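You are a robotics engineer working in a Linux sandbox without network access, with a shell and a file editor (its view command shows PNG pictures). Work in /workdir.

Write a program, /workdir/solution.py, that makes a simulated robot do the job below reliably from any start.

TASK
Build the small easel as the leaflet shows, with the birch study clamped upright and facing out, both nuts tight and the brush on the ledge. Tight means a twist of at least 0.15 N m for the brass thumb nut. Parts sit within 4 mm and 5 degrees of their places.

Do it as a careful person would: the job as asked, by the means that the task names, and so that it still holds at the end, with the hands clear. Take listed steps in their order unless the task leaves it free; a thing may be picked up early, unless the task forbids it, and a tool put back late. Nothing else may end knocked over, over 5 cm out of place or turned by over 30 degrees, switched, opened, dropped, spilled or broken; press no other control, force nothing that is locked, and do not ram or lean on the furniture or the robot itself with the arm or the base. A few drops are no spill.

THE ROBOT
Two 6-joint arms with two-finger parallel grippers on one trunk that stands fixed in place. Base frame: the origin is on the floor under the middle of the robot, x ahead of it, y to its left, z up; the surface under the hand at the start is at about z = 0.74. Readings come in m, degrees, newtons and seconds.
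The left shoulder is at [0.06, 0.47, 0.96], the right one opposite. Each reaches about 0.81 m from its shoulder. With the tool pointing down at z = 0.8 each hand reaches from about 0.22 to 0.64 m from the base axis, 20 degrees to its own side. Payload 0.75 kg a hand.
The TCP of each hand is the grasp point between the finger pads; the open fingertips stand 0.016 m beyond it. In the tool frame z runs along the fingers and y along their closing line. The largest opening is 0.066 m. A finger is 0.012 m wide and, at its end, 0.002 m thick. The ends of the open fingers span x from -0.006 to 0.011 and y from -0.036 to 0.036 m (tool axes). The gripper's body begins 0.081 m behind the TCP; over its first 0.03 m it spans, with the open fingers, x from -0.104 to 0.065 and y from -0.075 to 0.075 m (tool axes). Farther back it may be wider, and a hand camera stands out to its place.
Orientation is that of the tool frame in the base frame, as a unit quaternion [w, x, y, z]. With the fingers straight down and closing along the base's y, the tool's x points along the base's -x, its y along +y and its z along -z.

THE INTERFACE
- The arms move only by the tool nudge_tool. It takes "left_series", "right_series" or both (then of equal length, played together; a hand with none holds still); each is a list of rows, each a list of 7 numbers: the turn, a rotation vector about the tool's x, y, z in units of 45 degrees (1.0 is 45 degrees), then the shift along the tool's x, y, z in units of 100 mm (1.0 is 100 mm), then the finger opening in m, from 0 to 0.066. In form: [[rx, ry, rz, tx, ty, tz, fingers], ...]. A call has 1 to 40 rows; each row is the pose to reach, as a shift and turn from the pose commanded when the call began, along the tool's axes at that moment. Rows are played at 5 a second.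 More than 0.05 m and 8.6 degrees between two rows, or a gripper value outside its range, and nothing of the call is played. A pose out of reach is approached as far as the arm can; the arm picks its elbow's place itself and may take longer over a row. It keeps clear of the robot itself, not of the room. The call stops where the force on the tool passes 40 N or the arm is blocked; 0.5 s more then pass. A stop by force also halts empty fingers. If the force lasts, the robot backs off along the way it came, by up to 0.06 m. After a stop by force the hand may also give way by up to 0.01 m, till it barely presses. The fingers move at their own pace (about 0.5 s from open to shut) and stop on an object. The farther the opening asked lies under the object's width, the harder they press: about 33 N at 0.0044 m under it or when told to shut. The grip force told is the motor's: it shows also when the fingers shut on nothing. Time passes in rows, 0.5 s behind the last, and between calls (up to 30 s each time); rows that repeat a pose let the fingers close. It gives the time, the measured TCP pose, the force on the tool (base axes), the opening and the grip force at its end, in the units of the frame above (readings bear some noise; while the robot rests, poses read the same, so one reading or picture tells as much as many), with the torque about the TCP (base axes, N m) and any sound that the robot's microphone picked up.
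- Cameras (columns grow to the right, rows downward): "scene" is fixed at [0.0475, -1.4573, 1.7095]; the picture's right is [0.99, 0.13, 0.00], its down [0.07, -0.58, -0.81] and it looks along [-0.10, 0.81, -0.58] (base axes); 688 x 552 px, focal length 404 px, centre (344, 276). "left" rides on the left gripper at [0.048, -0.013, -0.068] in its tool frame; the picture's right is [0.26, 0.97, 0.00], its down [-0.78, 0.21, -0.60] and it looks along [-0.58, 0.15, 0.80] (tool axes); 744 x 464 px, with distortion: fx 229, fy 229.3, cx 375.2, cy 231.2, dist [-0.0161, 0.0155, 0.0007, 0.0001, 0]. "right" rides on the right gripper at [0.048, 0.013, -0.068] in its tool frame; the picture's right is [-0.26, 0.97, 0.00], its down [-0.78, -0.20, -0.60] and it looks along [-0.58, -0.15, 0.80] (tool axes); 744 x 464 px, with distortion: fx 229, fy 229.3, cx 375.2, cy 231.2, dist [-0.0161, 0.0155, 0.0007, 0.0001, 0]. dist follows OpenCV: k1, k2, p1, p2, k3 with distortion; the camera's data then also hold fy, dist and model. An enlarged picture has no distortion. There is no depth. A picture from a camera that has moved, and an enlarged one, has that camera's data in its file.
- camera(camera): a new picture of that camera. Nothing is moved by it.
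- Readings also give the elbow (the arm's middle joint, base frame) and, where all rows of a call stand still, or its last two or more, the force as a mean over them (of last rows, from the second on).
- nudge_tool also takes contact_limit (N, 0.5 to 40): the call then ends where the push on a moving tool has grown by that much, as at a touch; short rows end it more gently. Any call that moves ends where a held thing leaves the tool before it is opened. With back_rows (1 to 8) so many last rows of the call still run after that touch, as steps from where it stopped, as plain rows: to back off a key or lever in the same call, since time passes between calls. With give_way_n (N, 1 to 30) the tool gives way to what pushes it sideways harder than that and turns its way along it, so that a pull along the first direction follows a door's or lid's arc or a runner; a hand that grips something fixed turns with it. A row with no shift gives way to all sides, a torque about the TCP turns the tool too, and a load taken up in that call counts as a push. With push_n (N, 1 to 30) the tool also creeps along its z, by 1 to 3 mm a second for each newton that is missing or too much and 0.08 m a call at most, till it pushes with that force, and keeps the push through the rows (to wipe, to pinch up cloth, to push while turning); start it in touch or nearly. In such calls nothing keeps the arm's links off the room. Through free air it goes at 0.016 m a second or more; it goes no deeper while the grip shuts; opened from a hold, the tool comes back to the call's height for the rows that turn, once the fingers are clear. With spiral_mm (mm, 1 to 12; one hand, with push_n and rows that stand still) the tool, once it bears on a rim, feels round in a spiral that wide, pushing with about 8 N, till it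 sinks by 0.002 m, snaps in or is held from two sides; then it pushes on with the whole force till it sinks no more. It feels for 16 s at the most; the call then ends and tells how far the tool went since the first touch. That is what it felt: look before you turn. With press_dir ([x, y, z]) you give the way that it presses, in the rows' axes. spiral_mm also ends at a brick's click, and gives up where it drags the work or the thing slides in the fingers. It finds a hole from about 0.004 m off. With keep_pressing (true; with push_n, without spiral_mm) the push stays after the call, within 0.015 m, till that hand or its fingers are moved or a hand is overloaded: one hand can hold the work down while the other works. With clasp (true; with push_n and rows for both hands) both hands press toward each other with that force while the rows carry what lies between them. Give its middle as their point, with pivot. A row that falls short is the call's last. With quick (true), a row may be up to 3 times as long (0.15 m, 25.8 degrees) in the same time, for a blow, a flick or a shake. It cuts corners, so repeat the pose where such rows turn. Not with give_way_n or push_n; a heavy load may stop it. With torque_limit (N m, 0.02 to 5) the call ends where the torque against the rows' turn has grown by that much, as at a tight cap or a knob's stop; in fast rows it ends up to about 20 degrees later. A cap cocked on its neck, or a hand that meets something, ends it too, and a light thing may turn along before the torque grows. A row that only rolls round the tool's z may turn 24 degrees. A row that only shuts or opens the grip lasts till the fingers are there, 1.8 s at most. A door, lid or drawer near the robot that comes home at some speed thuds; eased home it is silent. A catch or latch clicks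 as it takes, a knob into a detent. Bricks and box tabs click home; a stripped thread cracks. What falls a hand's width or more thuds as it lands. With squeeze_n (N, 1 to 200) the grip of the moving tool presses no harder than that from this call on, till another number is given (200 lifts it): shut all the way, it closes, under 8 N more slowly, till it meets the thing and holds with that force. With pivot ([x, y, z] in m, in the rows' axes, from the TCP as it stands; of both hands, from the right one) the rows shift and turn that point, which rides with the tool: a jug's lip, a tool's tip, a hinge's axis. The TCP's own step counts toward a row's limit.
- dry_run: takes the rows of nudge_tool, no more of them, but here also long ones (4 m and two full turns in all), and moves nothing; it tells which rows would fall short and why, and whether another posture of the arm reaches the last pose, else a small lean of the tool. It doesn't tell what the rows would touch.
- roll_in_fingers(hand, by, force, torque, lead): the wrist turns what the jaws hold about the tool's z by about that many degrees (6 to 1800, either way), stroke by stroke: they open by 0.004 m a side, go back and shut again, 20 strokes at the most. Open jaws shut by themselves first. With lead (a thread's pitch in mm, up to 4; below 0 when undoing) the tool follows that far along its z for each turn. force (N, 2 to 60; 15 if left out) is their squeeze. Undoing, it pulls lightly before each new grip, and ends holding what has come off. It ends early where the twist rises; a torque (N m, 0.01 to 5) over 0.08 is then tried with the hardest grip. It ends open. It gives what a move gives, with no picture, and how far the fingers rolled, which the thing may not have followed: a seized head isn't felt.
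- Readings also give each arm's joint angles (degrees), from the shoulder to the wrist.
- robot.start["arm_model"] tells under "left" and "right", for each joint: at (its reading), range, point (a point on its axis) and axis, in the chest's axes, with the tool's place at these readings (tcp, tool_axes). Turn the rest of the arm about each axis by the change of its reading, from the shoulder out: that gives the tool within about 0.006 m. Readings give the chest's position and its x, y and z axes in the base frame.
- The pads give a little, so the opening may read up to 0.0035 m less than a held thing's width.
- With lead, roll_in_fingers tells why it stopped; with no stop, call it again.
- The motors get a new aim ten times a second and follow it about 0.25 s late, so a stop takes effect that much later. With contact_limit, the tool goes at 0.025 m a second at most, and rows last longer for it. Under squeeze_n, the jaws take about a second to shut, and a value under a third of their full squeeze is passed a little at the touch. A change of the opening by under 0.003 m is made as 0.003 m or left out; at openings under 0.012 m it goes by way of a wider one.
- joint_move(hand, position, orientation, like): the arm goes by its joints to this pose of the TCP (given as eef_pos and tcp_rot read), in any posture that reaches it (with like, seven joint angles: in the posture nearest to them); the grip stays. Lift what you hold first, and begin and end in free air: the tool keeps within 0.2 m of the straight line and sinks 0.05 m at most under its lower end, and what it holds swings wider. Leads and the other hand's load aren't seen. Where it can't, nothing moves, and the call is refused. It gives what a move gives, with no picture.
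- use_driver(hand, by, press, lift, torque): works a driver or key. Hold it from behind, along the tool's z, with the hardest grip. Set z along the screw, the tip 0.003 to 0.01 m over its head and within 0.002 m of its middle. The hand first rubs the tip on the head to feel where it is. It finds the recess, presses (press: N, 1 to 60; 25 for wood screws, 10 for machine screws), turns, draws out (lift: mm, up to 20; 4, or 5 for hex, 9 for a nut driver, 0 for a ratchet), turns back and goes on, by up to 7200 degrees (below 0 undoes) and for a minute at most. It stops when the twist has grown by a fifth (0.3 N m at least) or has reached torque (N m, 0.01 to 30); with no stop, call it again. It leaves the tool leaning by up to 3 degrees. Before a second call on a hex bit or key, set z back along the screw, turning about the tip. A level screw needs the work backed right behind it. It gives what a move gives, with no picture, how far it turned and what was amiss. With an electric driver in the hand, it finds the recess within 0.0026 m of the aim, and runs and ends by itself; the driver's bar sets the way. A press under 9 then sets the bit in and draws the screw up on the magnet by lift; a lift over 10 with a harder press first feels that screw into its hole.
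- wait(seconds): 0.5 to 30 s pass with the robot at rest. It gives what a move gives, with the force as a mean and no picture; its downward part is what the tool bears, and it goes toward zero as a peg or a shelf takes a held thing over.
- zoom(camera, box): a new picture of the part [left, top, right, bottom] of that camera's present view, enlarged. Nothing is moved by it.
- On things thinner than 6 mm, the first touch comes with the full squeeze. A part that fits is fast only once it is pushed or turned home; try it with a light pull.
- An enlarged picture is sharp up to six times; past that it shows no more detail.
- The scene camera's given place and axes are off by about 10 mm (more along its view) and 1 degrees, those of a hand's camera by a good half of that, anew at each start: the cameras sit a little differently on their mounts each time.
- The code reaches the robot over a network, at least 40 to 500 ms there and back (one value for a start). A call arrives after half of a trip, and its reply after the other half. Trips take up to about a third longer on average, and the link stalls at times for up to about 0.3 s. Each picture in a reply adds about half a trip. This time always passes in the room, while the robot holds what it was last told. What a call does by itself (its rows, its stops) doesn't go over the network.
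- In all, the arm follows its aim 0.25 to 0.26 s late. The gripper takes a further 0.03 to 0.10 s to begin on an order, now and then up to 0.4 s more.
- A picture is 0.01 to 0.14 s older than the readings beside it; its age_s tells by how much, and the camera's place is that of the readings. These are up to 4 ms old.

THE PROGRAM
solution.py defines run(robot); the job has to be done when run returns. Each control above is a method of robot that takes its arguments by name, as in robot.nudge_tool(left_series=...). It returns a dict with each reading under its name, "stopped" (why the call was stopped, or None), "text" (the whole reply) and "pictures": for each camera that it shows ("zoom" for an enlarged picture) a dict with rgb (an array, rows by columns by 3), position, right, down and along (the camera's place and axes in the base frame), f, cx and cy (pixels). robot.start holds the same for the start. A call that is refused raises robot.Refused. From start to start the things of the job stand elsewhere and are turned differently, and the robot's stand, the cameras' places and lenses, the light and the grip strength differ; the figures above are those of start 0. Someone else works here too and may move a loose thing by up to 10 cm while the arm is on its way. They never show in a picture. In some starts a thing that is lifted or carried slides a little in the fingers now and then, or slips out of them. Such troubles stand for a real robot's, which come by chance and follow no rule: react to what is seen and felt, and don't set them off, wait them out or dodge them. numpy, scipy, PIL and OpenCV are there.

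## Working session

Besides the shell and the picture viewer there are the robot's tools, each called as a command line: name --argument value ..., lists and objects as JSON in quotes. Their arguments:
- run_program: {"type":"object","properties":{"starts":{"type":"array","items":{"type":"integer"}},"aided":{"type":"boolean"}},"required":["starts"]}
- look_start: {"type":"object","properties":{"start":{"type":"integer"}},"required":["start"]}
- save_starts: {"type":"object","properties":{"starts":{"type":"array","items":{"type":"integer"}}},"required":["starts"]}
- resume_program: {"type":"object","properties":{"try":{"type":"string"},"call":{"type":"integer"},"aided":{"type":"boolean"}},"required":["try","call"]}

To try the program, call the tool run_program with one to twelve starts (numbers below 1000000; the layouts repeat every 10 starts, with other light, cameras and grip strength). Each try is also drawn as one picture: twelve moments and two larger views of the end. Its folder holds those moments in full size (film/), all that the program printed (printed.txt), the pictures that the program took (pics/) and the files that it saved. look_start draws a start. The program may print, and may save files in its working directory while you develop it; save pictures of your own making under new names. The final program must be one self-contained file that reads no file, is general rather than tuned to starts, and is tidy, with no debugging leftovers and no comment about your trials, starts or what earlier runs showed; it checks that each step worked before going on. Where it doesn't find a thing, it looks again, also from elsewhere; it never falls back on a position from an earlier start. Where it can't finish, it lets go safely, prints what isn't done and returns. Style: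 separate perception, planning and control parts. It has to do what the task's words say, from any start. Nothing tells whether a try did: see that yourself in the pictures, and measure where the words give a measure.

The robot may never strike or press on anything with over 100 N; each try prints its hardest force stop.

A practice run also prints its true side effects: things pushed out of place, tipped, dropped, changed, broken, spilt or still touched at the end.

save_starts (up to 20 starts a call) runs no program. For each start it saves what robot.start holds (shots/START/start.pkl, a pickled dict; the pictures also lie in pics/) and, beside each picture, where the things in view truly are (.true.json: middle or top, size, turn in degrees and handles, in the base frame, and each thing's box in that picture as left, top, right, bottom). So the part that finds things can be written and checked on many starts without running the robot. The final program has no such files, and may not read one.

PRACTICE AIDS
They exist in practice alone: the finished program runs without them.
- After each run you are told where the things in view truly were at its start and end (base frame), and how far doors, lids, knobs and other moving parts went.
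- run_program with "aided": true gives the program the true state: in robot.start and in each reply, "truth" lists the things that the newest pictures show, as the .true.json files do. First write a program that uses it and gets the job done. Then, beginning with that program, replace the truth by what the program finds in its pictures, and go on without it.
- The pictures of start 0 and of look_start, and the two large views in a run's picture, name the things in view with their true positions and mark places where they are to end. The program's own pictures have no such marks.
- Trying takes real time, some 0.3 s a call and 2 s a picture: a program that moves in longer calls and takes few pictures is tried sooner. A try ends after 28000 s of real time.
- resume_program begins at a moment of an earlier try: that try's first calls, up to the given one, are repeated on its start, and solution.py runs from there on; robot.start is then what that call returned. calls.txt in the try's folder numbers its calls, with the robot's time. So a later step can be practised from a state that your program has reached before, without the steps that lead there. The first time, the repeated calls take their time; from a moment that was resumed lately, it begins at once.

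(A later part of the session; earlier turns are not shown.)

```bash
cd /workdir; cat src/a_geometry.py src/b_shape.py src/c_parts.py
```

```text
import collections
import functools
import itertools

import cv2
import numpy as np
from scipy.sparse.csgraph import dijkstra
from scipy.spatial.transform import Rotation

# ============================================================================
# GEOMETRY. Lengths are in metres and angles in degrees. A pose is a 4 x 4
# matrix. A twist is (shift, rotation vector in radians) in the pose's own axes.
# ============================================================================

EX, EY, EZ = np.eye(3)


def unit(v):
    v = np.asarray(v, float)
    return v / np.maximum(np.linalg.norm(v, axis=-1, keepdims=True), 1e-12)


def shift(x=0.0, y=0.0, z=0.0):
    m = np.eye(4)
    m[:3, 3] = x, y, z
    return m


def pose(rotation, position):
    m = np.eye(4)
    m[:3, :3], m[:3, 3] = rotation[:3, :3], position
    return m


def skew(v):
    return np.array([[0, -v[2], v[1]], [v[2], 0, -v[0]], [-v[1], v[0], 0.0]])


def turn(vector):
    """The pose that turns by a rotation vector."""
    m = np.eye(4)
    m[:3, :3] = cv2.Rodrigues(np.radians(np.asarray(vector, float)))[0]
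    return m


def rx(angle):
    return turn(EX * angle)


def ry(angle):
    return turn(EY * angle)


def rz(angle):
    return turn(EZ * angle)


def turn_of(m):
    """The rotation vector of a pose."""
    return Rotation.from_matrix(m[:3, :3]).as_rotvec(degrees=True)


def inv(m):
    return np.linalg.inv(m)


def apply(m, points):
    return np.asarray(points, float) @ m[:3, :3].T + m[:3, 3]


def apply_each(stack, point):
    return stack[..., :3, :3] @ point + stack[..., :3, 3]


def from_twist(twist):
    return pose(turn(np.degrees(twist[3:])), twist[:3])


def to_twist(m):
    return np.r_[m[:3, 3], np.radians(turn_of(m))]


def adjoint(m):
    """Carries a twist from the axes of m into those of its parent."""
    a = np.zeros((6, 6))
    a[:3, :3] = a[3:, 3:] = m[:3, :3]
    a[:3, 3:] = skew(m[:3, 3]) @ m[:3, :3]
    return a


def poses(rotations, positions):
    """A stack of poses."""
    m = np.tile(np.eye(4), (len(rotations), 1, 1))
    m[:, :3, :3], m[:, :3, 3] = rotations, positions
    return m


def spread(millimetres, degrees):
    """Covariance of a twist from standard deviations (one or three of each)."""
    return np.diag(np.r_[np.ones(3) * millimetres / 1000, np.radians(np.ones(3) * degrees)] ** 2)


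def angle_between(a, b):
    return float(np.degrees(np.arccos(np.clip(unit(a) @ unit(b), -1, 1))))


def apart(a, b):
    """Distance and angle between two poses."""
    cosine = (np.trace(a[:3, :3].T @ b[:3, :3]) - 1) / 2
    return float(np.linalg.norm(a[:3, 3] - b[:3, 3])), float(np.degrees(np.arccos(np.clip(cosine, -1, 1))))


def blend(a, b, share):
    """The pose part of the way from a to b."""
    return pose(a @ turn(turn_of(inv(a) @ b) * share), a[:3, 3] + (b - a)[:3, 3] * share)


def heading(m):
    return float(np.degrees(np.arctan2(m[1, 0], m[0, 0])))


def wrap(angle):
    return (angle + 180.0) % 360.0 - 180.0


# ============================================================================
# SHAPES of the easel's parts and of the robot's hand
# ============================================================================


class Shape:
    """Convex solids, and points along their edges. Builders take millimetres."""

    def __init__(self, material, pitch=1.5):
        self.material, self.pitch = material, pitch / 1000
        self.solids, self.rows, self.frames, self.halves = [], [], [], []

    def line(self, frame, a, b, first, second, radius=0.0, side=0, slack=0.12):
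        """An edge between two faces' normals, or one side (1 or -1) of a round rod."""
        a, b = apply(frame, np.array([a, b]) / 1000)
        first, second = np.array([first, second]) @ frame[:3, :3].T
        count = max(1, int(np.linalg.norm(b - a) / self.pitch - 0.5))
        inset = 0 if side else radius / 1000 * (first + second) / (1 + first @ second)
        points = a - inset + (b - a) * ((np.arange(count) + 1.0) / (count + 1))[:, None]
        facts = np.r_[unit(b - a), first, second, radius / 1000, side, (slack + 0.12 * radius * (not side)) / 1000]
        self.rows.append(np.c_[points, np.tile(facts, (count, 1)), np.arange(count)])

    def solid(self, frame, corners, normals, inset):
        """Adds a solid that hides what lies behind it, and the block round it that can collide."""
        low, high = corners.min(axis=0) / 1000, corners.max(axis=0) / 1000
        self.frames.append(frame @ shift(*(low + high) / 2))
        self.halves.append((high - low) / 2)
        corners, normals = apply(frame, corners / 1000), np.vstack([normals, -EZ, EZ]) @ frame[:3, :3].T
        planes = np.c_[normals, (corners @ normals.T).max(axis=0) - inset / 1000]
        self.solids.append((planes, self.frames[-1][:3, 3], np.linalg.norm(self.halves[-1])))

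    def loft(self, sections, frame=np.eye(4), radius=0.3, edges=True, slack=0.12, ends=(True, True)):
        """A convex solid through rectangles (z, x0, x1, y0, y1)."""
        rings = np.array([[(x0, y0, z), (x1, y0, z), (x1, y1, z), (x0, y1, z)] for z, x0, x1, y0, y1 in sections], float)
        faces = unit(np.cross(np.roll(rings, -1, axis=1)[:-1] - rings[:-1], rings[1:] - rings[:-1]))
        self.solid(frame, rings.reshape(-1, 3), faces.reshape(-1, 3), 0.25 + 0.45 * radius)
        if edges:
            layers = np.vstack([[[-EZ] * 4], faces, [[EZ] * 4]])
            for level, ring in enumerate(rings):
                for k in range(4):
                    if (level == 0 and ends[0]) or (level == len(rings) - 1 and ends[1]):
                        self.line(frame, ring[k], ring[(k + 1) % 4], layers[level, k], layers[level + 1, k], radius, 0, slack)
                    if level:
                        self.line(frame, rings[level - 1, k], ring[k], layers[level, k], layers[level, k - 1], radius, 0, slack)
        return self

    def box(self, x, y, z, **options):
        return self.loft([(z[0], *x, *y), (z[1], *x, *y)], **options)

    def rim(self, outline, z, up, frame=np.eye(4), hole=True, slack=0.12):
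        """The rim of a hole, or of a disc, in a face that looks up (1) or down (-1)."""
        start = len(self.rows)
        for a, b in zip(outline, np.roll(outline, -1, axis=0)):
            wall = unit([b[1] - a[1], a[0] - b[0], 0]) * (-1 if hole else 1)
            self.line(frame, [*a, z], [*b, z], EZ * up, wall, slack=slack)
        if len(outline) > 4:
            arcs = np.array_split(np.vstack(self.rows[start:]), 4)
            self.rows[start:] = [np.c_[arc[:, :-1], np.arange(len(arc))] for arc in arcs]
        return self

    def rod(self, profile, frame=np.eye(4), edges=True, slack=0.15):
        """A round solid through circles (z, radius)."""
        around = np.c_[circle(1, 12), np.zeros(12)]
        for (z0, r0), (z1, r1) in zip(profile, profile[1:]):
            self.solid(frame, np.vstack([around * min(r0, r1) + EZ * z for z in (z0, z1)]), around, 0.3 + 0.05 * min(r0, r1))
            for side in (1, -1) if edges else ():
                self.line(frame, (0, 0, z0), (0, 0, z1), EX, EY, r0, side, slack)
                row = self.rows[-1]
                row[:, 12] = np.linspace(r0, r1, len(row) + 2)[1:-1] / 1000
        return self

    def done(self):
        """Drops the edge points at which two solids join, and packs the rest."""
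        rows = np.vstack(self.rows) if self.rows else np.zeros((0, 16))
        edge = np.repeat(np.arange(len(self.rows)), [len(row) for row in self.rows]).astype(int)
        keep = np.ones(len(rows), bool)
        for out, back in ((rows[:, 6:9], rows[:, 9:12]), (rows[:, 9:12], rows[:, 6:9])):
            probe = rows[:, :3] + out * (rows[:, 12:13] + 0.0015) - back * 0.001
            for planes, _, _ in self.solids:
                inside = (probe @ planes[:, :3].T < planes[:, 3]).all(axis=1)
                own = ((rows[:, :3] - (out + back) * 0.001) @ planes[:, :3].T < planes[:, 3]).all(axis=1)
                keep &= ~inside | own | (rows[:, 13] != 0)
        self.frames, self.halves = np.array(self.frames), np.array(self.halves)
        signs = np.array(list(itertools.product((-1, 1), repeat=3)))
        self.corners = np.array([apply(frame, signs * half) for frame, half in zip(self.frames, self.halves)])
        low, high = self.corners.min(axis=(0, 1)), self.corners.max(axis=(0, 1))
        self.centre, self.size = (low + high) / 2, high - low
        rows, self.edge = rows[keep], edge[keep]
        self.point, self.direction, self.first, self.second = np.split(rows[:, :12], 4, axis=1)
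        self.radius, self.side, self.slack, self.rank = rows[:, 12], rows[:, 13], rows[:, 14], rows[:, 15].astype(int)
        return self

    def spread(self, millimetres, degrees, axes=np.eye(4)):
        """Covariance of a twist that is given about the shape's centre, in the axes of a rotation."""
        carry = adjoint(pose(axes, self.centre))
        return carry @ spread(millimetres, degrees) @ carry.T

    def solids_at(self, place, grow=0.0):
        result = []
        for planes, centre, radius in self.solids:
            normals = planes[:, :3] @ place[:3, :3].T
            result.append((np.c_[normals, planes[:, 3] + normals @ place[:3, 3] + grow], apply(place, centre), radius + 2 * grow))
        return result

    def contour(self, eye):
        """Seen from eye: the edge points, their outward sides, which are silhouettes, which show."""
        sight = unit(eye - self.point)
        first, second = (np.einsum("ij,ij->i", sight, normal) for normal in (self.first, self.second))
        round_rod = self.side != 0
        against_air = (np.minimum(first, second) < 0.03) | round_rod
        across, middle = unit(np.cross(sight, self.direction)), unit(self.first + self.second)
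        sign = np.where(round_rod, self.side, np.sign(np.einsum("ij,ij->i", across, middle)))
        outward = np.where(against_air[:, None], across * sign[:, None], middle)
        seen = (np.maximum(first, second) > 0.08) | round_rod
        seen &= np.abs(np.einsum("ij,ij->i", sight, self.direction)) < 0.97
        if self.material in ("finger", "board"):
            seen &= against_air
        return self.point + outward * self.radius[:, None], outward, against_air, seen


def rectangle(x, y, half_x, half_y):
    return np.array([(-1, -1), (1, -1), (1, 1), (-1, 1)]) * (half_x, half_y) + (x, y)


def circle(radius, count, y=0.0):
    angles = np.arange(count) * 2 * np.pi / count
    return np.c_[np.cos(angles) * radius, np.sin(angles) * radius + y]


def span(half, middle=0.0):
    return middle - half, middle + half


LEAN = 10.9
SOCKETS = shift(-0.0253, 0, 0.0427) @ ry(LEAN)
SOCKET_DEPTH, POST_GAP = 0.030, 0.070
BOARD_HALF = np.array([0.175, 0.370])
TABLE_TOP, BOARD_THICKNESS = 0.740, 0.011
BOARD_TOP = TABLE_TOP + BOARD_THICKNESS
IN_FRONT = shift(0.49, 0, BOARD_TOP)
BOARD_FROM_BASE, HOLDER, RESTS = shift(-0.017), shift(0.135, -0.255), shift(-0.145)
STANDS = {"study": [HOLDER], "brush": [RESTS @ shift(z=0.014), RESTS @ shift(z=0.014) @ rz(180)]}
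POSTS_ACROSS = (-70, 0, 70)


def base_shape():
    shape = Shape("wood")
    for y in (107, -107):
        shape.box(span(92.3), span(12, y), (3, 29), radius=1.3, ends=(False, True)).box(span(80), span(4, y), (0, 3), edges=False)
    shape.box(span(17), span(95), (-35, 0), frame=SOCKETS).box((61, 84.5), span(96), (6.8, 24.8), ends=(False, True))
    for y in POSTS_ACROSS:
        shape.rim(rectangle(0, y, 8.35, 9.4), 0, 1, SOCKETS)
    return shape.done()


def post_shape(material, length, chamfer, inset):
    sections = [(0, inset), (chamfer, 0), (length - 5, 0), (length, 3)]
    return Shape(material).loft([(z, *span(8 - less), *span(9 - less)) for z, less in sections])


def ledge_shape():
    shape = Shape("wood").box((-42.8, 15.1), span(105), (0, 13.5))
    for x in ((-42.8, -39.6), (-24.9, -21.9)):
        shape.box(x, span(105), (11.5, 20.5), ends=(False, True))
    for y in POSTS_ACROSS:
        shape.rim(rectangle(0, y, 8.8, 9.8), 13.5, 1).rim(rectangle(0, y, 8.8, 9.8), 0, -1)
    return shape.done()


def study_shape():
    picture = rectangle(0, 0, 56.15, 83.6)
    return Shape("any").box(span(6), span(90), (0, 125)).rim(picture, 0, 1, shift(-0.006, 0, 0.0625) @ ry(-90)).done()


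def clamp_shape():
    shape = Shape("wood").box(span(28), span(25), (0, 18.6))
    for frame in (np.eye(4), rz(180)):
        shape.loft([(-6.4, 26, 28, -25, 25), (2, 19.5, 28, -25, 25)], frame, ends=(True, False))
    return shape.rim(rectangle(0, 0, 8.55, 9.6), 18.6, 1).rim(rectangle(0, 0, 8.55, 9.6), 0, -1).done()


def rail_shape():
    shape = Shape("wood").box(span(15), span(90), (0, 14))
    for z, up in ((14, 1), (0, -1)):
        shape.rim(rectangle(0, 0, 8.8, 9.8), z, up).rim(circle(4.5, 16, 70), z, up).rim(circle(4.5, 16, -70), z, up)
    return shape.done()


def nut_shape():
    shape = Shape("brass", 0.8).rod([(4.6, 12.2), (15.4, 12.2)], slack=0.3).rod([(0, 7), (5.5, 7)])
    shape.rod([(15, 10), (16, 10)], edges=False)
    shape.rim(circle(11.5, 32), 16, 1, hole=False).rim(circle(12.2, 32), 4.6, -1, hole=False, slack=0.4)
    return shape.rim(circle(3.25, 12), 16, 1).rim(circle(7, 20), 0, -1, hole=False).rim(circle(3.25, 12), 0, -1).done()


def brush_shape():
    handle = [(-82, 2.2), (-70, 3.2), (-30, 5.3), (15, 5.4), (38, 4.3)]
    shape = Shape("teal").rod(handle, rx(-90), slack=0.3).rod([(38, 4.4), (85, 4.4)], rx(-90), edges=False)
    return shape.rim(circle(4.2, 12), 39, -1, rx(-90), hole=False, slack=0.5).done()


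def with_fittings(shape):
    """Adds the study's holder and the brush's rests, which stand on the board."""
    for side in (1, -1):
        for x in ((7, 21), (-21, -7)):
            shape.box(x, span(8, 60 * side), (0, 28), frame=HOLDER, edges=False)
        shape.box(span(13), span(4.5, 28.5 * side), (0, 17), frame=RESTS, edges=False)
    return shape.done()


def board_shape():
    return with_fittings(Shape("board", 4).box(*(span(1000 * half) for half in BOARD_HALF), (-1000 * BOARD_THICKNESS, 0)))


FITTINGS = with_fittings(Shape("wood"))
SHAPES = {
    "board": board_shape(), "base": base_shape(), "ledge": ledge_shape(), "study": study_shape(),
    "upright": post_shape("wood", 205, 3.1, 1.8).rod([(205, 2.7), (230.5, 2.7)]).rim(circle(2.2, 8), 231, 1, hole=False, slack=0.3).done(),
    "mast": post_shape("dark wood", 250, 5, 3).done(), "clamp": clamp_shape(), "rail": rail_shape(), "nut": nut_shape(), "brush": brush_shape(),
}
LOOSE_PARTS = ("study", "ledge", "mast", "upright 1", "upright 2", "rail", "clamp", "brush", "nut 1", "nut 2")
WAYS_TO_LIE = {
    "base": [np.eye(4)], "brush": [np.eye(4)], "rail": [np.eye(4), ry(90)], "nut": [np.eye(4), rx(180), rx(90)],
    "upright": [ry(90), ry(90) @ rz(90)], "mast": [ry(90), ry(90) @ rz(90)], "study": [np.eye(4), ry(90), ry(-90)],
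    "ledge": [np.eye(4), rx(180), ry(90), ry(-90)], "clamp": [np.eye(4), rx(180), rx(90), ry(90)],
}


def kind(name):
    """'upright 2' is of the kind 'upright'."""
    return name.split()[0]


def shape_of(name):
    return SHAPES[kind(name)]


def laid(name, rotation, x=0.0, y=0.0):
    """The pose of a part that lies on the board, turned so and with its middle at x, y."""
    corners = shape_of(name).corners @ rotation[:3, :3].T
    middle = rotation[:3, :3] @ shape_of(name).centre
    return pose(rotation, (x - middle[0], y - middle[1], BOARD_TOP - corners[..., 2].min()))


def middle_of(name, place):
    return apply(place, shape_of(name).centre)


SIDES = ("left", "right")
OTHER = {"left": "right", "right": "left"}
SHOULDERS = {"left": shift(0.06, 0.47, 0), "right": shift(0.06, -0.47, 0)}
MOUNTS = {"left": pose(turn([-31.2, -23.96, 72.41]), [0.0485, -0.0125, -0.0668]),
          "right": pose(turn([-25.71, -33.35, 100.82]), [0.0473, 0.0116, -0.0684])}
FINGER = [(-81, -21, 21, 6, 22), (-58, -27, 28, 6, 23), (-40, -23, 21, 5.5, 24), (-22, -15.4, 15.9, 3.8, 18.7), (16, -1.35, 8.55, -0.13, 1.5)]
FULLY_OPEN = 0.066
PINCH = np.array([0.003, 0, 0.014])


def finger_section(z, opening, sign, more=0.0):
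    x0, x1, y0, y1 = (np.interp(z, [row[0] for row in FINGER], [row[k] for row in FINGER]) for k in range(1, 5))
    return (z, x0 - more, x1 + more, *sorted((sign * (opening / 2 + y0 - min(more, 0.6)), sign * (opening / 2 + y1 + more))))


def finger_tips(opening):
    """The straight ends of both fingers, whose edges show how the camera is mounted."""
    shape = Shape("finger", 1)
    for sign in (1, -1):
        shape.loft([finger_section(z, 1000 * opening, sign) for z in (-22, 16)], radius=0, ends=(False, True))
    return shape.done()


@functools.lru_cache(maxsize=None)
def finger_shadows(millimetres):
    """Both fingers, a little enlarged, as they hide things from a camera."""
    shape = Shape("finger")
    for sign in (1, -1):
        for levels, more in (((-22, 16.8), 0.9), ((-36, -21), 1.5), ((-58, -33), 4), ((-81, -57), 4)):
            shape.loft([finger_section(z, millimetres, sign, more) for z in levels], radius=0, edges=False)
    return shape.box(span(24), span(75), (-100, -72), edges=False).done()


@functools.lru_cache(maxsize=None)
def finger_blocks(millimetres):
    """Both fingers in thin slices, as they collide."""
    shape, levels = Shape("finger"), (-81, -58, -44, -30, -17, -6, 2, 8, 13, 16)
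    for sign, pair in itertools.product((1, -1), zip(levels, levels[1:])):
        shape.loft([finger_section(z, millimetres, sign) for z in pair], edges=False)
    return shape.done()


def solid_boxes(*boxes):
    shape = Shape("robot")
    for x, y, z, *frame in boxes:
        shape.box(x, y, z, frame=frame[0] if frame else np.eye(4), edges=False)
    return shape.done()


def hand_shape(side):
    """The last block is the one that can meet the arm's own forearm."""
    return solid_boxes((span(22), span(75), (-100, -81)), (span(29), span(75), (-116, -100)), ((-45, 26), span(26), (-165, -105)),
                       (span(28), span(32), (-222, -160)), (span(10), span(10), (-28, -2), MOUNTS[side]),
                       ((20, 55), span(6, 1000 * MOUNTS[side][1, 3]), (-96, -80)), ((-70, -30), span(14), (-150, -118)),
                       (span(23), span(22), span(17), shift(-0.085, 0, -0.126) @ ry(25)))


HANDS = {side: hand_shape(side) for side in SIDES}
LINKS = {1: solid_boxes(((-30, 30), span(45), (0, 320)), ((0, 90), span(50), (270, 335))),
         2: solid_boxes((span(32), span(40), (-20, 300)))}
```

```bash
cd /workdir; cat src/d_linkage.py src/e_edges.py src/f_tracker.py
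```

```text
# ============================================================================
# KINEMATICS of one arm: waist, shoulder, elbow, forearm roll, wrist, tool roll
# ============================================================================

UPPER_ARM, UPPER_ARM_KINK = float(np.hypot(0.3, 0.06)), float(np.degrees(np.arctan2(0.06, 0.3)))
FOREARM, HAND = 0.3, 0.1998
LOWEST = np.array([-110, -70, 22, -167, 12, -168.0])
HIGHEST = np.array([110, 66, 150, 167, 116, 168.0])
JOINT_AXIS = [2, 1, 1, 2, 1, 2]
MASSES = [(0.0, 0, 0, 0), (0.8, 0.01, 0, 0.21), (0.35, 0, 0, 0.1), (0.4, 0, 0, 0.25), (0.12, 0, 0, 0.04), (0.7, -0.012, 0, 0.105)]


def spin(axis, angles):
    """Rotation matrices about a coordinate axis."""
    cos, sin = np.cos(np.radians(angles)), np.sin(np.radians(angles))
    i, j = (axis + 1) % 3, (axis + 2) % 3
    m = np.zeros(np.shape(angles) + (3, 3))
    m[..., axis, axis], m[..., i, i], m[..., j, j], m[..., j, i], m[..., i, j] = 1, cos, cos, sin, -sin
    return m


class Linkage:
    """Angles and poses may be stacked along leading axes."""

    def __init__(self, root):
        self.root = root

    def frames(self, angles):
        """The poses of the six links, each on its joint's axis, and of the TCP."""
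        angles = np.asarray(angles, float)
        frames = np.tile(np.eye(4), angles.shape[:-1] + (7, 1, 1))
        rotation, position = self.root[:3, :3], self.root[:3, 3]
        for k, reach in enumerate([(0, 0, 0), (0.06, 0, 0.3), (0, 0, 0), (0, 0, FOREARM), (0, 0, 0), (0, 0, HAND)]):
            rotation = rotation @ spin(JOINT_AXIS[k], angles[..., k])
            frames[..., k, :3, :3], frames[..., k, :3, 3] = rotation, position
            position = position + rotation @ reach
        frames[..., 6, :3, :3], frames[..., 6, :3, 3] = rotation, position
        return frames

    def tool(self, angles):
        return self.frames(angles)[..., 6, :, :]

    def jacobian(self, angles):
        """The tool's twist for one radian of each joint."""
        frames = self.frames(angles)
        axes, back = frames[np.arange(6), :3, JOINT_AXIS], frames[6, :3, :3].T
        return np.vstack([back @ np.cross(axes, frames[6, :3, 3] - frames[:6, :3, 3]).T, back @ axes.T])

    def weight(self, angles, load=0.0, middle=np.zeros(3)):
        """The torque on each joint, in N m, of the links' weight and of a load with its middle in the tool's axes."""
        frames, masses = self.frames(angles), np.vstack([MASSES, np.r_[load, middle]])
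        pulls = np.outer(-9.8 * masses[:, 0], EZ)
        centres = np.einsum("kij,kj->ki", frames[:, :3, :3], masses[:, 1:]) + frames[:, :3, 3]
        moments, forces = (np.cumsum(part[::-1], axis=0)[:0:-1] for part in (np.cross(centres, pulls), pulls))
        return ((moments - np.cross(frames[:6, :3, 3], forces)) * frames[np.arange(6), :3, JOINT_AXIS]).sum(axis=1)

    def solve(self, tools):
        """The angles that give each pose; not-a-number where it is out of reach."""
        tools = inv(self.root) @ tools
        wrist = tools[..., :3, 3] - tools[..., :3, 2] * HAND
        far = np.linalg.norm(wrist, axis=-1)
        with np.errstate(invalid="ignore"):
            slope = np.degrees(np.arccos(wrist[..., 2] / far))
            lift = np.degrees(np.arccos((UPPER_ARM ** 2 + far ** 2 - FOREARM ** 2) / (2 * UPPER_ARM * far)))
            drop = np.degrees(np.arccos((FOREARM ** 2 + far ** 2 - UPPER_ARM ** 2) / (2 * FOREARM * far)))
        waist = np.degrees(np.arctan2(wrist[..., 1], wrist[..., 0]))
        rest = np.swapaxes(spin(2, waist) @ spin(1, slope + drop), -1, -2) @ tools[..., :3, :3]
        hand = [np.arctan2(rest[..., 1, 2], rest[..., 0, 2]), np.arccos(np.clip(rest[..., 2, 2], -1, 1)),
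                np.arctan2(rest[..., 2, 1], -rest[..., 2, 0])]
        angles = np.stack([waist, slope - lift - UPPER_ARM_KINK, drop + lift + UPPER_ARM_KINK, *np.degrees(hand)], axis=-1)
        return np.where(np.all((angles > LOWEST) & (angles < HIGHEST), axis=-1, keepdims=True), angles, np.nan)


ARM = Linkage(np.eye(4))


def strain(angles):
    """A cost that grows towards the joints' limits and is infinite out of reach."""
    room = np.minimum(angles - LOWEST, HIGHEST - angles) / [20, 15, 25, 30, 20, 25]
    return np.nan_to_num((np.clip(1 - room, 0, 1) ** 2).sum(axis=-1), nan=np.inf)


# ============================================================================
# PERCEPTION 1: fitting a shape's edges to a picture
# ============================================================================


def ramp(value, low, high):
    return np.clip((value - low) / (high - low), 0.0, 1.0)


class Picture:
    """An undistorted picture with its pinhole model."""

    def __init__(self, data, tint=(0.0, 0.0)):
        self.f, self.centre = float(data["f"]), np.array([data["cx"], data["cy"]], float) - 0.5
        self.rgb = cv2.GaussianBlur(np.ascontiguousarray(data["rgb"], np.float32), (0, 0), 0.7)
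        self.size = np.array(self.rgb.shape[1::-1])
        self.tint = np.array(tint, float)
        self.black = 0.25 * float(np.percentile(self.rgb[::4, ::4].max(axis=2), 90))

    def project(self, points):
        return points[..., :2] / np.maximum(points[..., 2:], 1e-4) * self.f + self.centre

    def contains(self, pixels, margin=0):
        return np.all((pixels >= margin) & (pixels <= self.size - 1 - margin), axis=-1)

    def sample(self, pixels):
        """Colours at a two-dimensional array of pixels."""
        return cv2.remap(self.rgb, pixels.astype(np.float32), None, cv2.INTER_LINEAR, borderMode=cv2.BORDER_REPLICATE)

    def hues(self, colours):
        """Warmth and greenness, both zero for the work board's grey."""
        red, green, blue = np.moveaxis(np.log(colours + 6.0), -1, 0)
        return red - blue - self.tint[0], green - (red + blue) / 2 - self.tint[1]

    def looks_like(self, material, colours):
        """How well colours suit a material, from 0 to 1."""
        warmth, greenness = self.hues(colours)
        lit = ramp(colours.max(axis=-1), 0.6 * self.black, 1.3 * self.black)
        if material == "wood":
            return ramp(warmth, 0.18, 0.36)
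        if material == "dark wood":
            return ramp(warmth, 0.1, 0.24)
        if material == "brass":
            return np.maximum(ramp(warmth, 0.2, 0.4), ramp(colours.min(axis=-1), 235, 250))
        if material == "teal":
            return ramp(-warmth, 0.2, 0.45) * ramp(greenness, 0.03, 0.15)
        if material == "board":
            return ramp(-np.abs(warmth), -0.25, -0.13) * ramp(-np.abs(greenness), -0.12, -0.07) * lit
        if material == "finger":
            return ramp(-colours.max(axis=-1), -2.4 * self.black, -1.4 * self.black) * ramp(-np.abs(warmth), -0.6, -0.4)
        if material == "robot":
            return (1 - lit) * ramp(-warmth, -0.45, -0.3)
        return np.ones_like(warmth)


def hidden(points, solids):
    """Which points (camera axes) lie behind one of the convex solids (planes, camera axes)."""
    result = np.zeros(len(points), bool)
    for planes, centre, radius in solids:
        along = np.clip(points @ centre / np.einsum("ij,ij->i", points, points), 0, 1)
        near = np.flatnonzero(~result & (np.linalg.norm(points * along[:, None] - centre, axis=1) < radius))
        if len(near):
            rate = points[near] @ planes[:, :3].T
            rate[np.abs(rate) < 1e-9] = 1e-9
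            reach = planes[:, 3] / rate
            enter = np.where(rate < 0, reach, 0.0).max(axis=1)
            leave = np.where(rate > 0, reach, 1.0).min(axis=1)
            result[near] = enter < leave
    return result


class Outline:
    """The edge points of a shape that a picture should show, at one pose of the shape."""

    def __init__(self, picture, shape, place, others=(), spacing=4.0):
        self.picture, self.shape = picture, shape
        eye = inv(place)[:3, 3]
        local, outward, against_air, seen = shape.contour(eye)
        points = apply(place, local)
        pixels = picture.project(points)
        ahead = picture.project(points + shape.direction @ place[:3, :3].T * 1e-4) - pixels
        pace = np.linalg.norm(ahead, axis=1) * shape.pitch / 1e-4
        stride = np.maximum(1, np.round(spacing / np.maximum(pace, 0.05))).astype(int)
        seen &= (points[:, 2] > 0.012) & picture.contains(pixels, 4) & (shape.rank % stride == stride // 2)
        index = np.flatnonzero(seen)
        index = index[~hidden(points[index], list(others) + shape.solids_at(place))]
        self.index, self.pixels, self.points = index, pixels[index], points[index]
        self.against_air, self.edge = against_air[index], shape.edge[index]
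        self.tangent = unit(ahead[index])
        normal = self.tangent[:, ::-1] * [1, -1]
        out = picture.project(self.points + outward[index] @ place[:3, :3].T * 1e-4) - self.pixels
        self.normal = normal * np.where(np.einsum("ij,ij->i", normal, out) < 0, -1, 1)[:, None]
        depth = self.points[:, 2:]
        slope = np.c_[self.normal, -np.einsum("ij,ij->i", self.normal, self.points[:, :2] / depth)]
        slope = (slope * picture.f / depth) @ place[:3, :3]
        self.jacobian = np.c_[slope, np.cross(local[index], slope)]
        self.scale = picture.f / depth[:, 0]

    def __len__(self):
        return len(self.index)

    def search(self, reach, keep=4):
        """Finds the best steps in colour within reach pixels across each point."""
        picture, offsets = self.picture, np.arange(-reach - 4, reach + 5)
        line = self.pixels[:, None] + offsets[None, :, None] * self.normal[:, None]
        colours = sum(picture.sample(line + s * self.tangent[:, None]) for s in (-1.5, 0, 1.5)) / 3
        change = colours[:, 2:] - colours[:, :-2]
        grey = change.mean(axis=2)
        size = np.sqrt(grey ** 2 + 1.5 * ((change - grey[..., None]) ** 2).sum(axis=2))
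        before, here, after = size[:, 2:-4], size[:, 3:-3], size[:, 4:-2]
        inner = (colours[:, 1:-7] + colours[:, 2:-6]) / 2
        outer = (colours[:, 6:-2] + colours[:, 7:-1]) / 2
        contrast = here / (colours[:, 4:-4].mean(axis=2) + 30)
        score = ramp(contrast, 0.02, 0.09) * (0.75 + 0.25 * ramp(contrast, 0.09, 0.3))
        score *= (here >= before) & (here > after) & picture.contains(line[:, 4:-4], 2)
        material = self.shape.material
        inside, outside = picture.looks_like(material, inner), picture.looks_like(material, outer)
        if material == "finger":
            score *= inside * ramp(outer.mean(axis=2) / (inner.mean(axis=2) + 3), 1.15, 1.6)
        elif material != "any":
            beyond = 0.1 if material == "board" else 0.55
            score *= inside * np.where(self.against_air[:, None], 1 - (1 - beyond) * outside, 0.4 + 0.6 * outside)
        if material not in ("finger", "any"):
            score *= 1 - 0.7 * picture.looks_like("robot", outer)
        fine = 0.5 * (before - after) / np.minimum(before - 2 * here + after, -1e-6)
        best = np.argsort(-score, axis=1)[:, :keep]
        self.offset = np.take_along_axis(offsets[4:-4] + np.clip(fine, -0.5, 0.5), best, axis=1)
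        self.score = np.take_along_axis(score, best, axis=1)
        return self

    def match(self, twist, tolerance):
        """For each point the nearest step's offset, and how well it agrees."""
        miss = self.offset - (self.jacobian @ twist)[:, None]
        width = np.hypot(tolerance, self.scale * self.shape.slack[self.index])[:, None]
        agree = self.score * np.exp(-0.5 * (miss / width) ** 2)
        best = agree.argmax(axis=1)[:, None]
        return np.take_along_axis(self.offset, best, axis=1)[:, 0], np.take_along_axis(agree, best, axis=1)[:, 0]

    def weights(self, agree):
        """Inverse variances; the points of one edge share its error."""
        count = np.bincount(self.edge, agree)[self.edge]
        shared = 0.25 ** 2 + (self.scale * self.shape.slack[self.index]) ** 2
        return agree / (0.5 ** 2 + count * shared)

    def guesses(self, root, reach, rng):
        """Twists that explain the steps well, drawn from the covariance root @ root.T."""
        basis, grid = self.jacobian @ root, np.arange(-reach, reach + 1)
        rows = np.arange(len(self))[:: max(1, len(self) // 160)]
        basis, miss = basis[rows], self.offset[rows, :, None] - grid
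        width = max(1.5, reach / 8)
        trials = rng.normal(size=(2500, 6)) * 1.2
        trials[0] = 0
        curvature = basis.T @ basis / len(rows)
        while True:
            table = (self.score[rows, :, None] * np.exp(-0.5 * (miss / width) ** 2)).max(axis=1)
            table[:, [0, -1]] = 0
            at = np.clip(np.rint(trials @ basis.T), -reach, reach).astype(int) + reach
            value = table[np.arange(len(rows)), at].mean(axis=1) - 0.004 * (trials ** 2).sum(axis=1)
            order = np.argsort(-value)[:300]
            moves, leaders = trials[order] @ basis.T, []
            free = np.ones(len(order), bool)
            while free.any() and len(leaders) < 12:
                first = np.flatnonzero(free)[0]
                leaders.append(trials[order[first]])
                free &= np.sqrt(((moves - moves[first]) ** 2).mean(axis=1)) > 1.5 * width
            if width <= 1.5:
                return [root @ leader for leader in leaders[:3]]
            step = np.linalg.cholesky(np.linalg.inv(np.eye(6) * 2 + curvature * 4 / width ** 2))
            noise = rng.normal(size=(len(leaders), 150, 6)) @ step.T
            noise[:, 0] = 0
            trials = (np.array(leaders)[:, None] + noise).reshape(-1, 6)
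            width = max(1.5, width * 0.65)


class Fit:
    """A shape's pose in a camera's axes, as the edges and a prior guess give it."""

    def __init__(self, picture, shape, prior, covariance, others, start, tolerances):
        self.place, self.quality, self.count, self.value = start, 0.0, 0, -1.0
        stiffness = np.linalg.inv(covariance)
        for tolerance in tolerances:
            self.outline = outline = Outline(picture, shape, self.place, others)
            self.count = len(outline)
            if self.count < 6:
                return
            outline.search(int(3 + 2 * tolerance))
            back, twist = to_twist(inv(self.place) @ prior), np.zeros(6)
            for _ in range(4):
                offset, agree = outline.match(twist, tolerance)
                weighted = outline.jacobian.T * outline.weights(agree)
                self.information, pull = weighted @ outline.jacobian, weighted @ offset
                twist = np.linalg.solve(self.information + stiffness, pull + stiffness @ back)
            self.place = self.place @ from_twist(twist)
            self.pull = pull - self.information @ twist
        self.agree = outline.match(twist, 1.0)[1]
        self.quality = float(np.average(np.minimum(1.25 * self.agree, 1), weights=np.bincount(outline.edge)[outline.edge] ** -0.4))
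        self.surprise = float((twist - back) @ stiffness @ (twist - back))
        self.value = self.quality - 0.003 * self.surprise


def fit_shape(picture, shape, prior, covariance, others=()):
    """The best Fit near the prior pose, or None where too little of the shape is in view."""
    outline = Outline(picture, shape, prior, others)
    if len(outline) < 8:
        return None
    covariance = covariance + spread(0.02, 0.005)
    root = np.linalg.cholesky(covariance)
    doubt = float(np.percentile(np.linalg.norm(outline.jacobian @ root, axis=1), 80))
    if doubt < 1.2:
        fits = [Fit(picture, shape, prior, covariance, others, prior, (1.8, 0.9))]
    else:
        reach = int(min(3 * doubt + 4, 70))
        twists = outline.search(reach, keep=6).guesses(root, reach, np.random.default_rng(0))
        steps = (4.0, 2.5, 1.5, 0.9) if doubt > 5 else (2.5, 1.5, 0.9)
        fits = [Fit(picture, shape, prior, covariance, others, prior @ from_twist(t), steps) for t in twists]
    best = max(fits, key=lambda fit: fit.value * min(1.0, fit.count / (0.7 * len(outline))))
    best.doubt = doubt
    return best if best.count >= 6 else None


# ============================================================================
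# PERCEPTION 2: keeping track of the parts and of the arms' own errors
# ============================================================================

JOINT_ERROR = np.array([0.8, 0.8, 0.8, 2.0, 1.5, 2.0])
WOBBLE = spread(0.35, 0.08)
FIT_FLOOR = spread(0.12, 0.07)


class Tracker:
    """A Kalman filter over a tree of poses. Each arm is a chain of root, joints, tool (named by its side)
    and camera. A part hangs on the room, on the base or on the tool that holds it."""

    def __init__(self, chest):
        self.parent, self.local, self.slot, self.lever = {}, {}, {}, {}
        self.covariance = np.zeros((0, 0))
        self.readings = {side: np.zeros(6) for side in SIDES}
        self.offsets = {side: np.zeros(6) for side in SIDES}
        self.opening = {side: FULLY_OPEN for side in SIDES}
        self.add("trunk", "room", shift(*chest), spread((0.1, 0.1, 8), 0.05))
        for side in SIDES:
            self.add(side + " root", "trunk", SHOULDERS[side], spread(3, 0.25))
            self.add(side + " joints", side + " root", np.eye(4), np.diag(np.radians(JOINT_ERROR) ** 2))
            self.add(side, side + " joints", np.eye(4), WOBBLE)
            self.add(side + " camera", side, MOUNTS[side], spread((3.5, 3.5, 6), 0.6))

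    def add(self, name, parent, local, covariance):
        """Enters a pose, and forgets what was known of it."""
        if name not in self.slot:
            self.slot[name] = slice(len(self.covariance), len(self.covariance) + 6)
            self.covariance = np.pad(self.covariance, (0, 6))
        slot = self.slot[name]
        self.covariance[slot], self.covariance[:, slot] = 0, 0
        self.covariance[slot, slot] = covariance
        self.parent[name], self.local[name] = parent, local

    def forget(self, name):
        self.parent.pop(name, None)

    def knows(self, name):
        return name in self.parent

    def parts(self):
        return [name for name in self.parent if kind(name) in SHAPES]

    def children(self, parent):
        return [name for name in self.parts() if self.parent[name] == parent]

    def held(self, side):
        return next(iter(self.children(side)), None)

    def place(self, name):
        return np.eye(4) if name == "room" else self.place(self.parent[name]) @ self.local[name]

    def angles(self, side):
        """The true joint angles."""
        return self.readings[side] + self.offsets[side]

    def linkage(self, side):
        return Linkage(self.place(side + " root"))

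    def slope(self, name):
        """The twist of a pose for each error in the filter."""
        if name == "room":
            return np.zeros((6, len(self.covariance)))
        slope = adjoint(inv(self.local[name])) @ self.slope(self.parent[name])
        slope[:, self.slot[name]] += self.lever.get(name, np.eye(6))
        return slope

    def between(self, frame, name):
        """The pose of name in the axes of frame, and its slope."""
        relative = inv(self.place(frame)) @ self.place(name)
        return relative, self.slope(name) - adjoint(inv(relative)) @ self.slope(frame)

    def belief(self, frame, name):
        """The pose of name in the axes of frame, and its covariance."""
        relative, slope = self.between(frame, name)
        return relative, slope @ self.covariance @ slope.T

    def attach(self, name, parent):
        self.local[name], slope = self.between(parent, name)
        change = np.eye(len(self.covariance))
        change[self.slot[name]] = slope
        self.parent[name], self.covariance = parent, change @ self.covariance @ change.T

    def loosen(self, name, covariance):
        self.covariance[self.slot[name], self.slot[name]] += covariance

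    def moved(self, side, readings):
        """Takes new joint readings. The tool's small unexplained error fades as the arm moves on."""
        keep, slot = np.exp(-np.sqrt(np.abs(readings - self.readings[side]).max() / 25)), self.slot[side]
        self.covariance[slot] *= keep
        self.covariance[:, slot] *= keep
        self.loosen(side, (1 - keep ** 2) * WOBBLE)
        self.local[side], self.readings[side] = blend(np.eye(4), self.local[side], keep), readings
        self.bend(side)

    def bend(self, side):
        self.local[side + " joints"], self.lever[side + " joints"] = ARM.tool(self.angles(side)), ARM.jacobian(self.angles(side))

    def step(self, change):
        for name in self.parent:
            if name in self.lever:
                self.offsets[kind(name)] += np.degrees(change[self.slot[name]])
                self.bend(kind(name))
            else:
                self.local[name] = self.local[name] @ from_twist(change[self.slot[name]])

    def correct(self, frame, name, place, information, pull=np.zeros(6)):
        """Takes a measurement of name in the axes of frame. Its cost for a twist t
        from place is t @ information @ t / 2 - pull @ t."""
        total = np.zeros(len(self.covariance))
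        for _ in range(3):
            relative, slope = self.between(frame, name)
            miss = to_twist(inv(place) @ relative) - slope @ total
            gain = self.covariance @ slope.T @ np.linalg.inv(np.eye(6) + information @ slope @ self.covariance @ slope.T)
            change = gain @ (pull - information @ miss) - total
            self.step(change)
            total += change
        self.covariance = self.covariance - gain @ information @ slope @ self.covariance
        self.covariance = (self.covariance + self.covariance.T) / 2

    def take(self, frame, name, fit):
        """Takes a Fit, trusting it no further than FIT_FLOOR."""
        soften = np.linalg.inv(np.eye(6) + fit.information @ FIT_FLOOR)
        self.correct(frame, name, fit.place, soften @ fit.information, soften @ fit.pull)

    def assume(self, frame, name, place, covariance, axes=np.eye(4)):
        """Takes it that name lies at place, within a covariance given in axes (a pose in those of name)."""
        back = adjoint(inv(axes))
        self.correct(frame, name, place, back.T @ np.linalg.inv(covariance) @ back)
```

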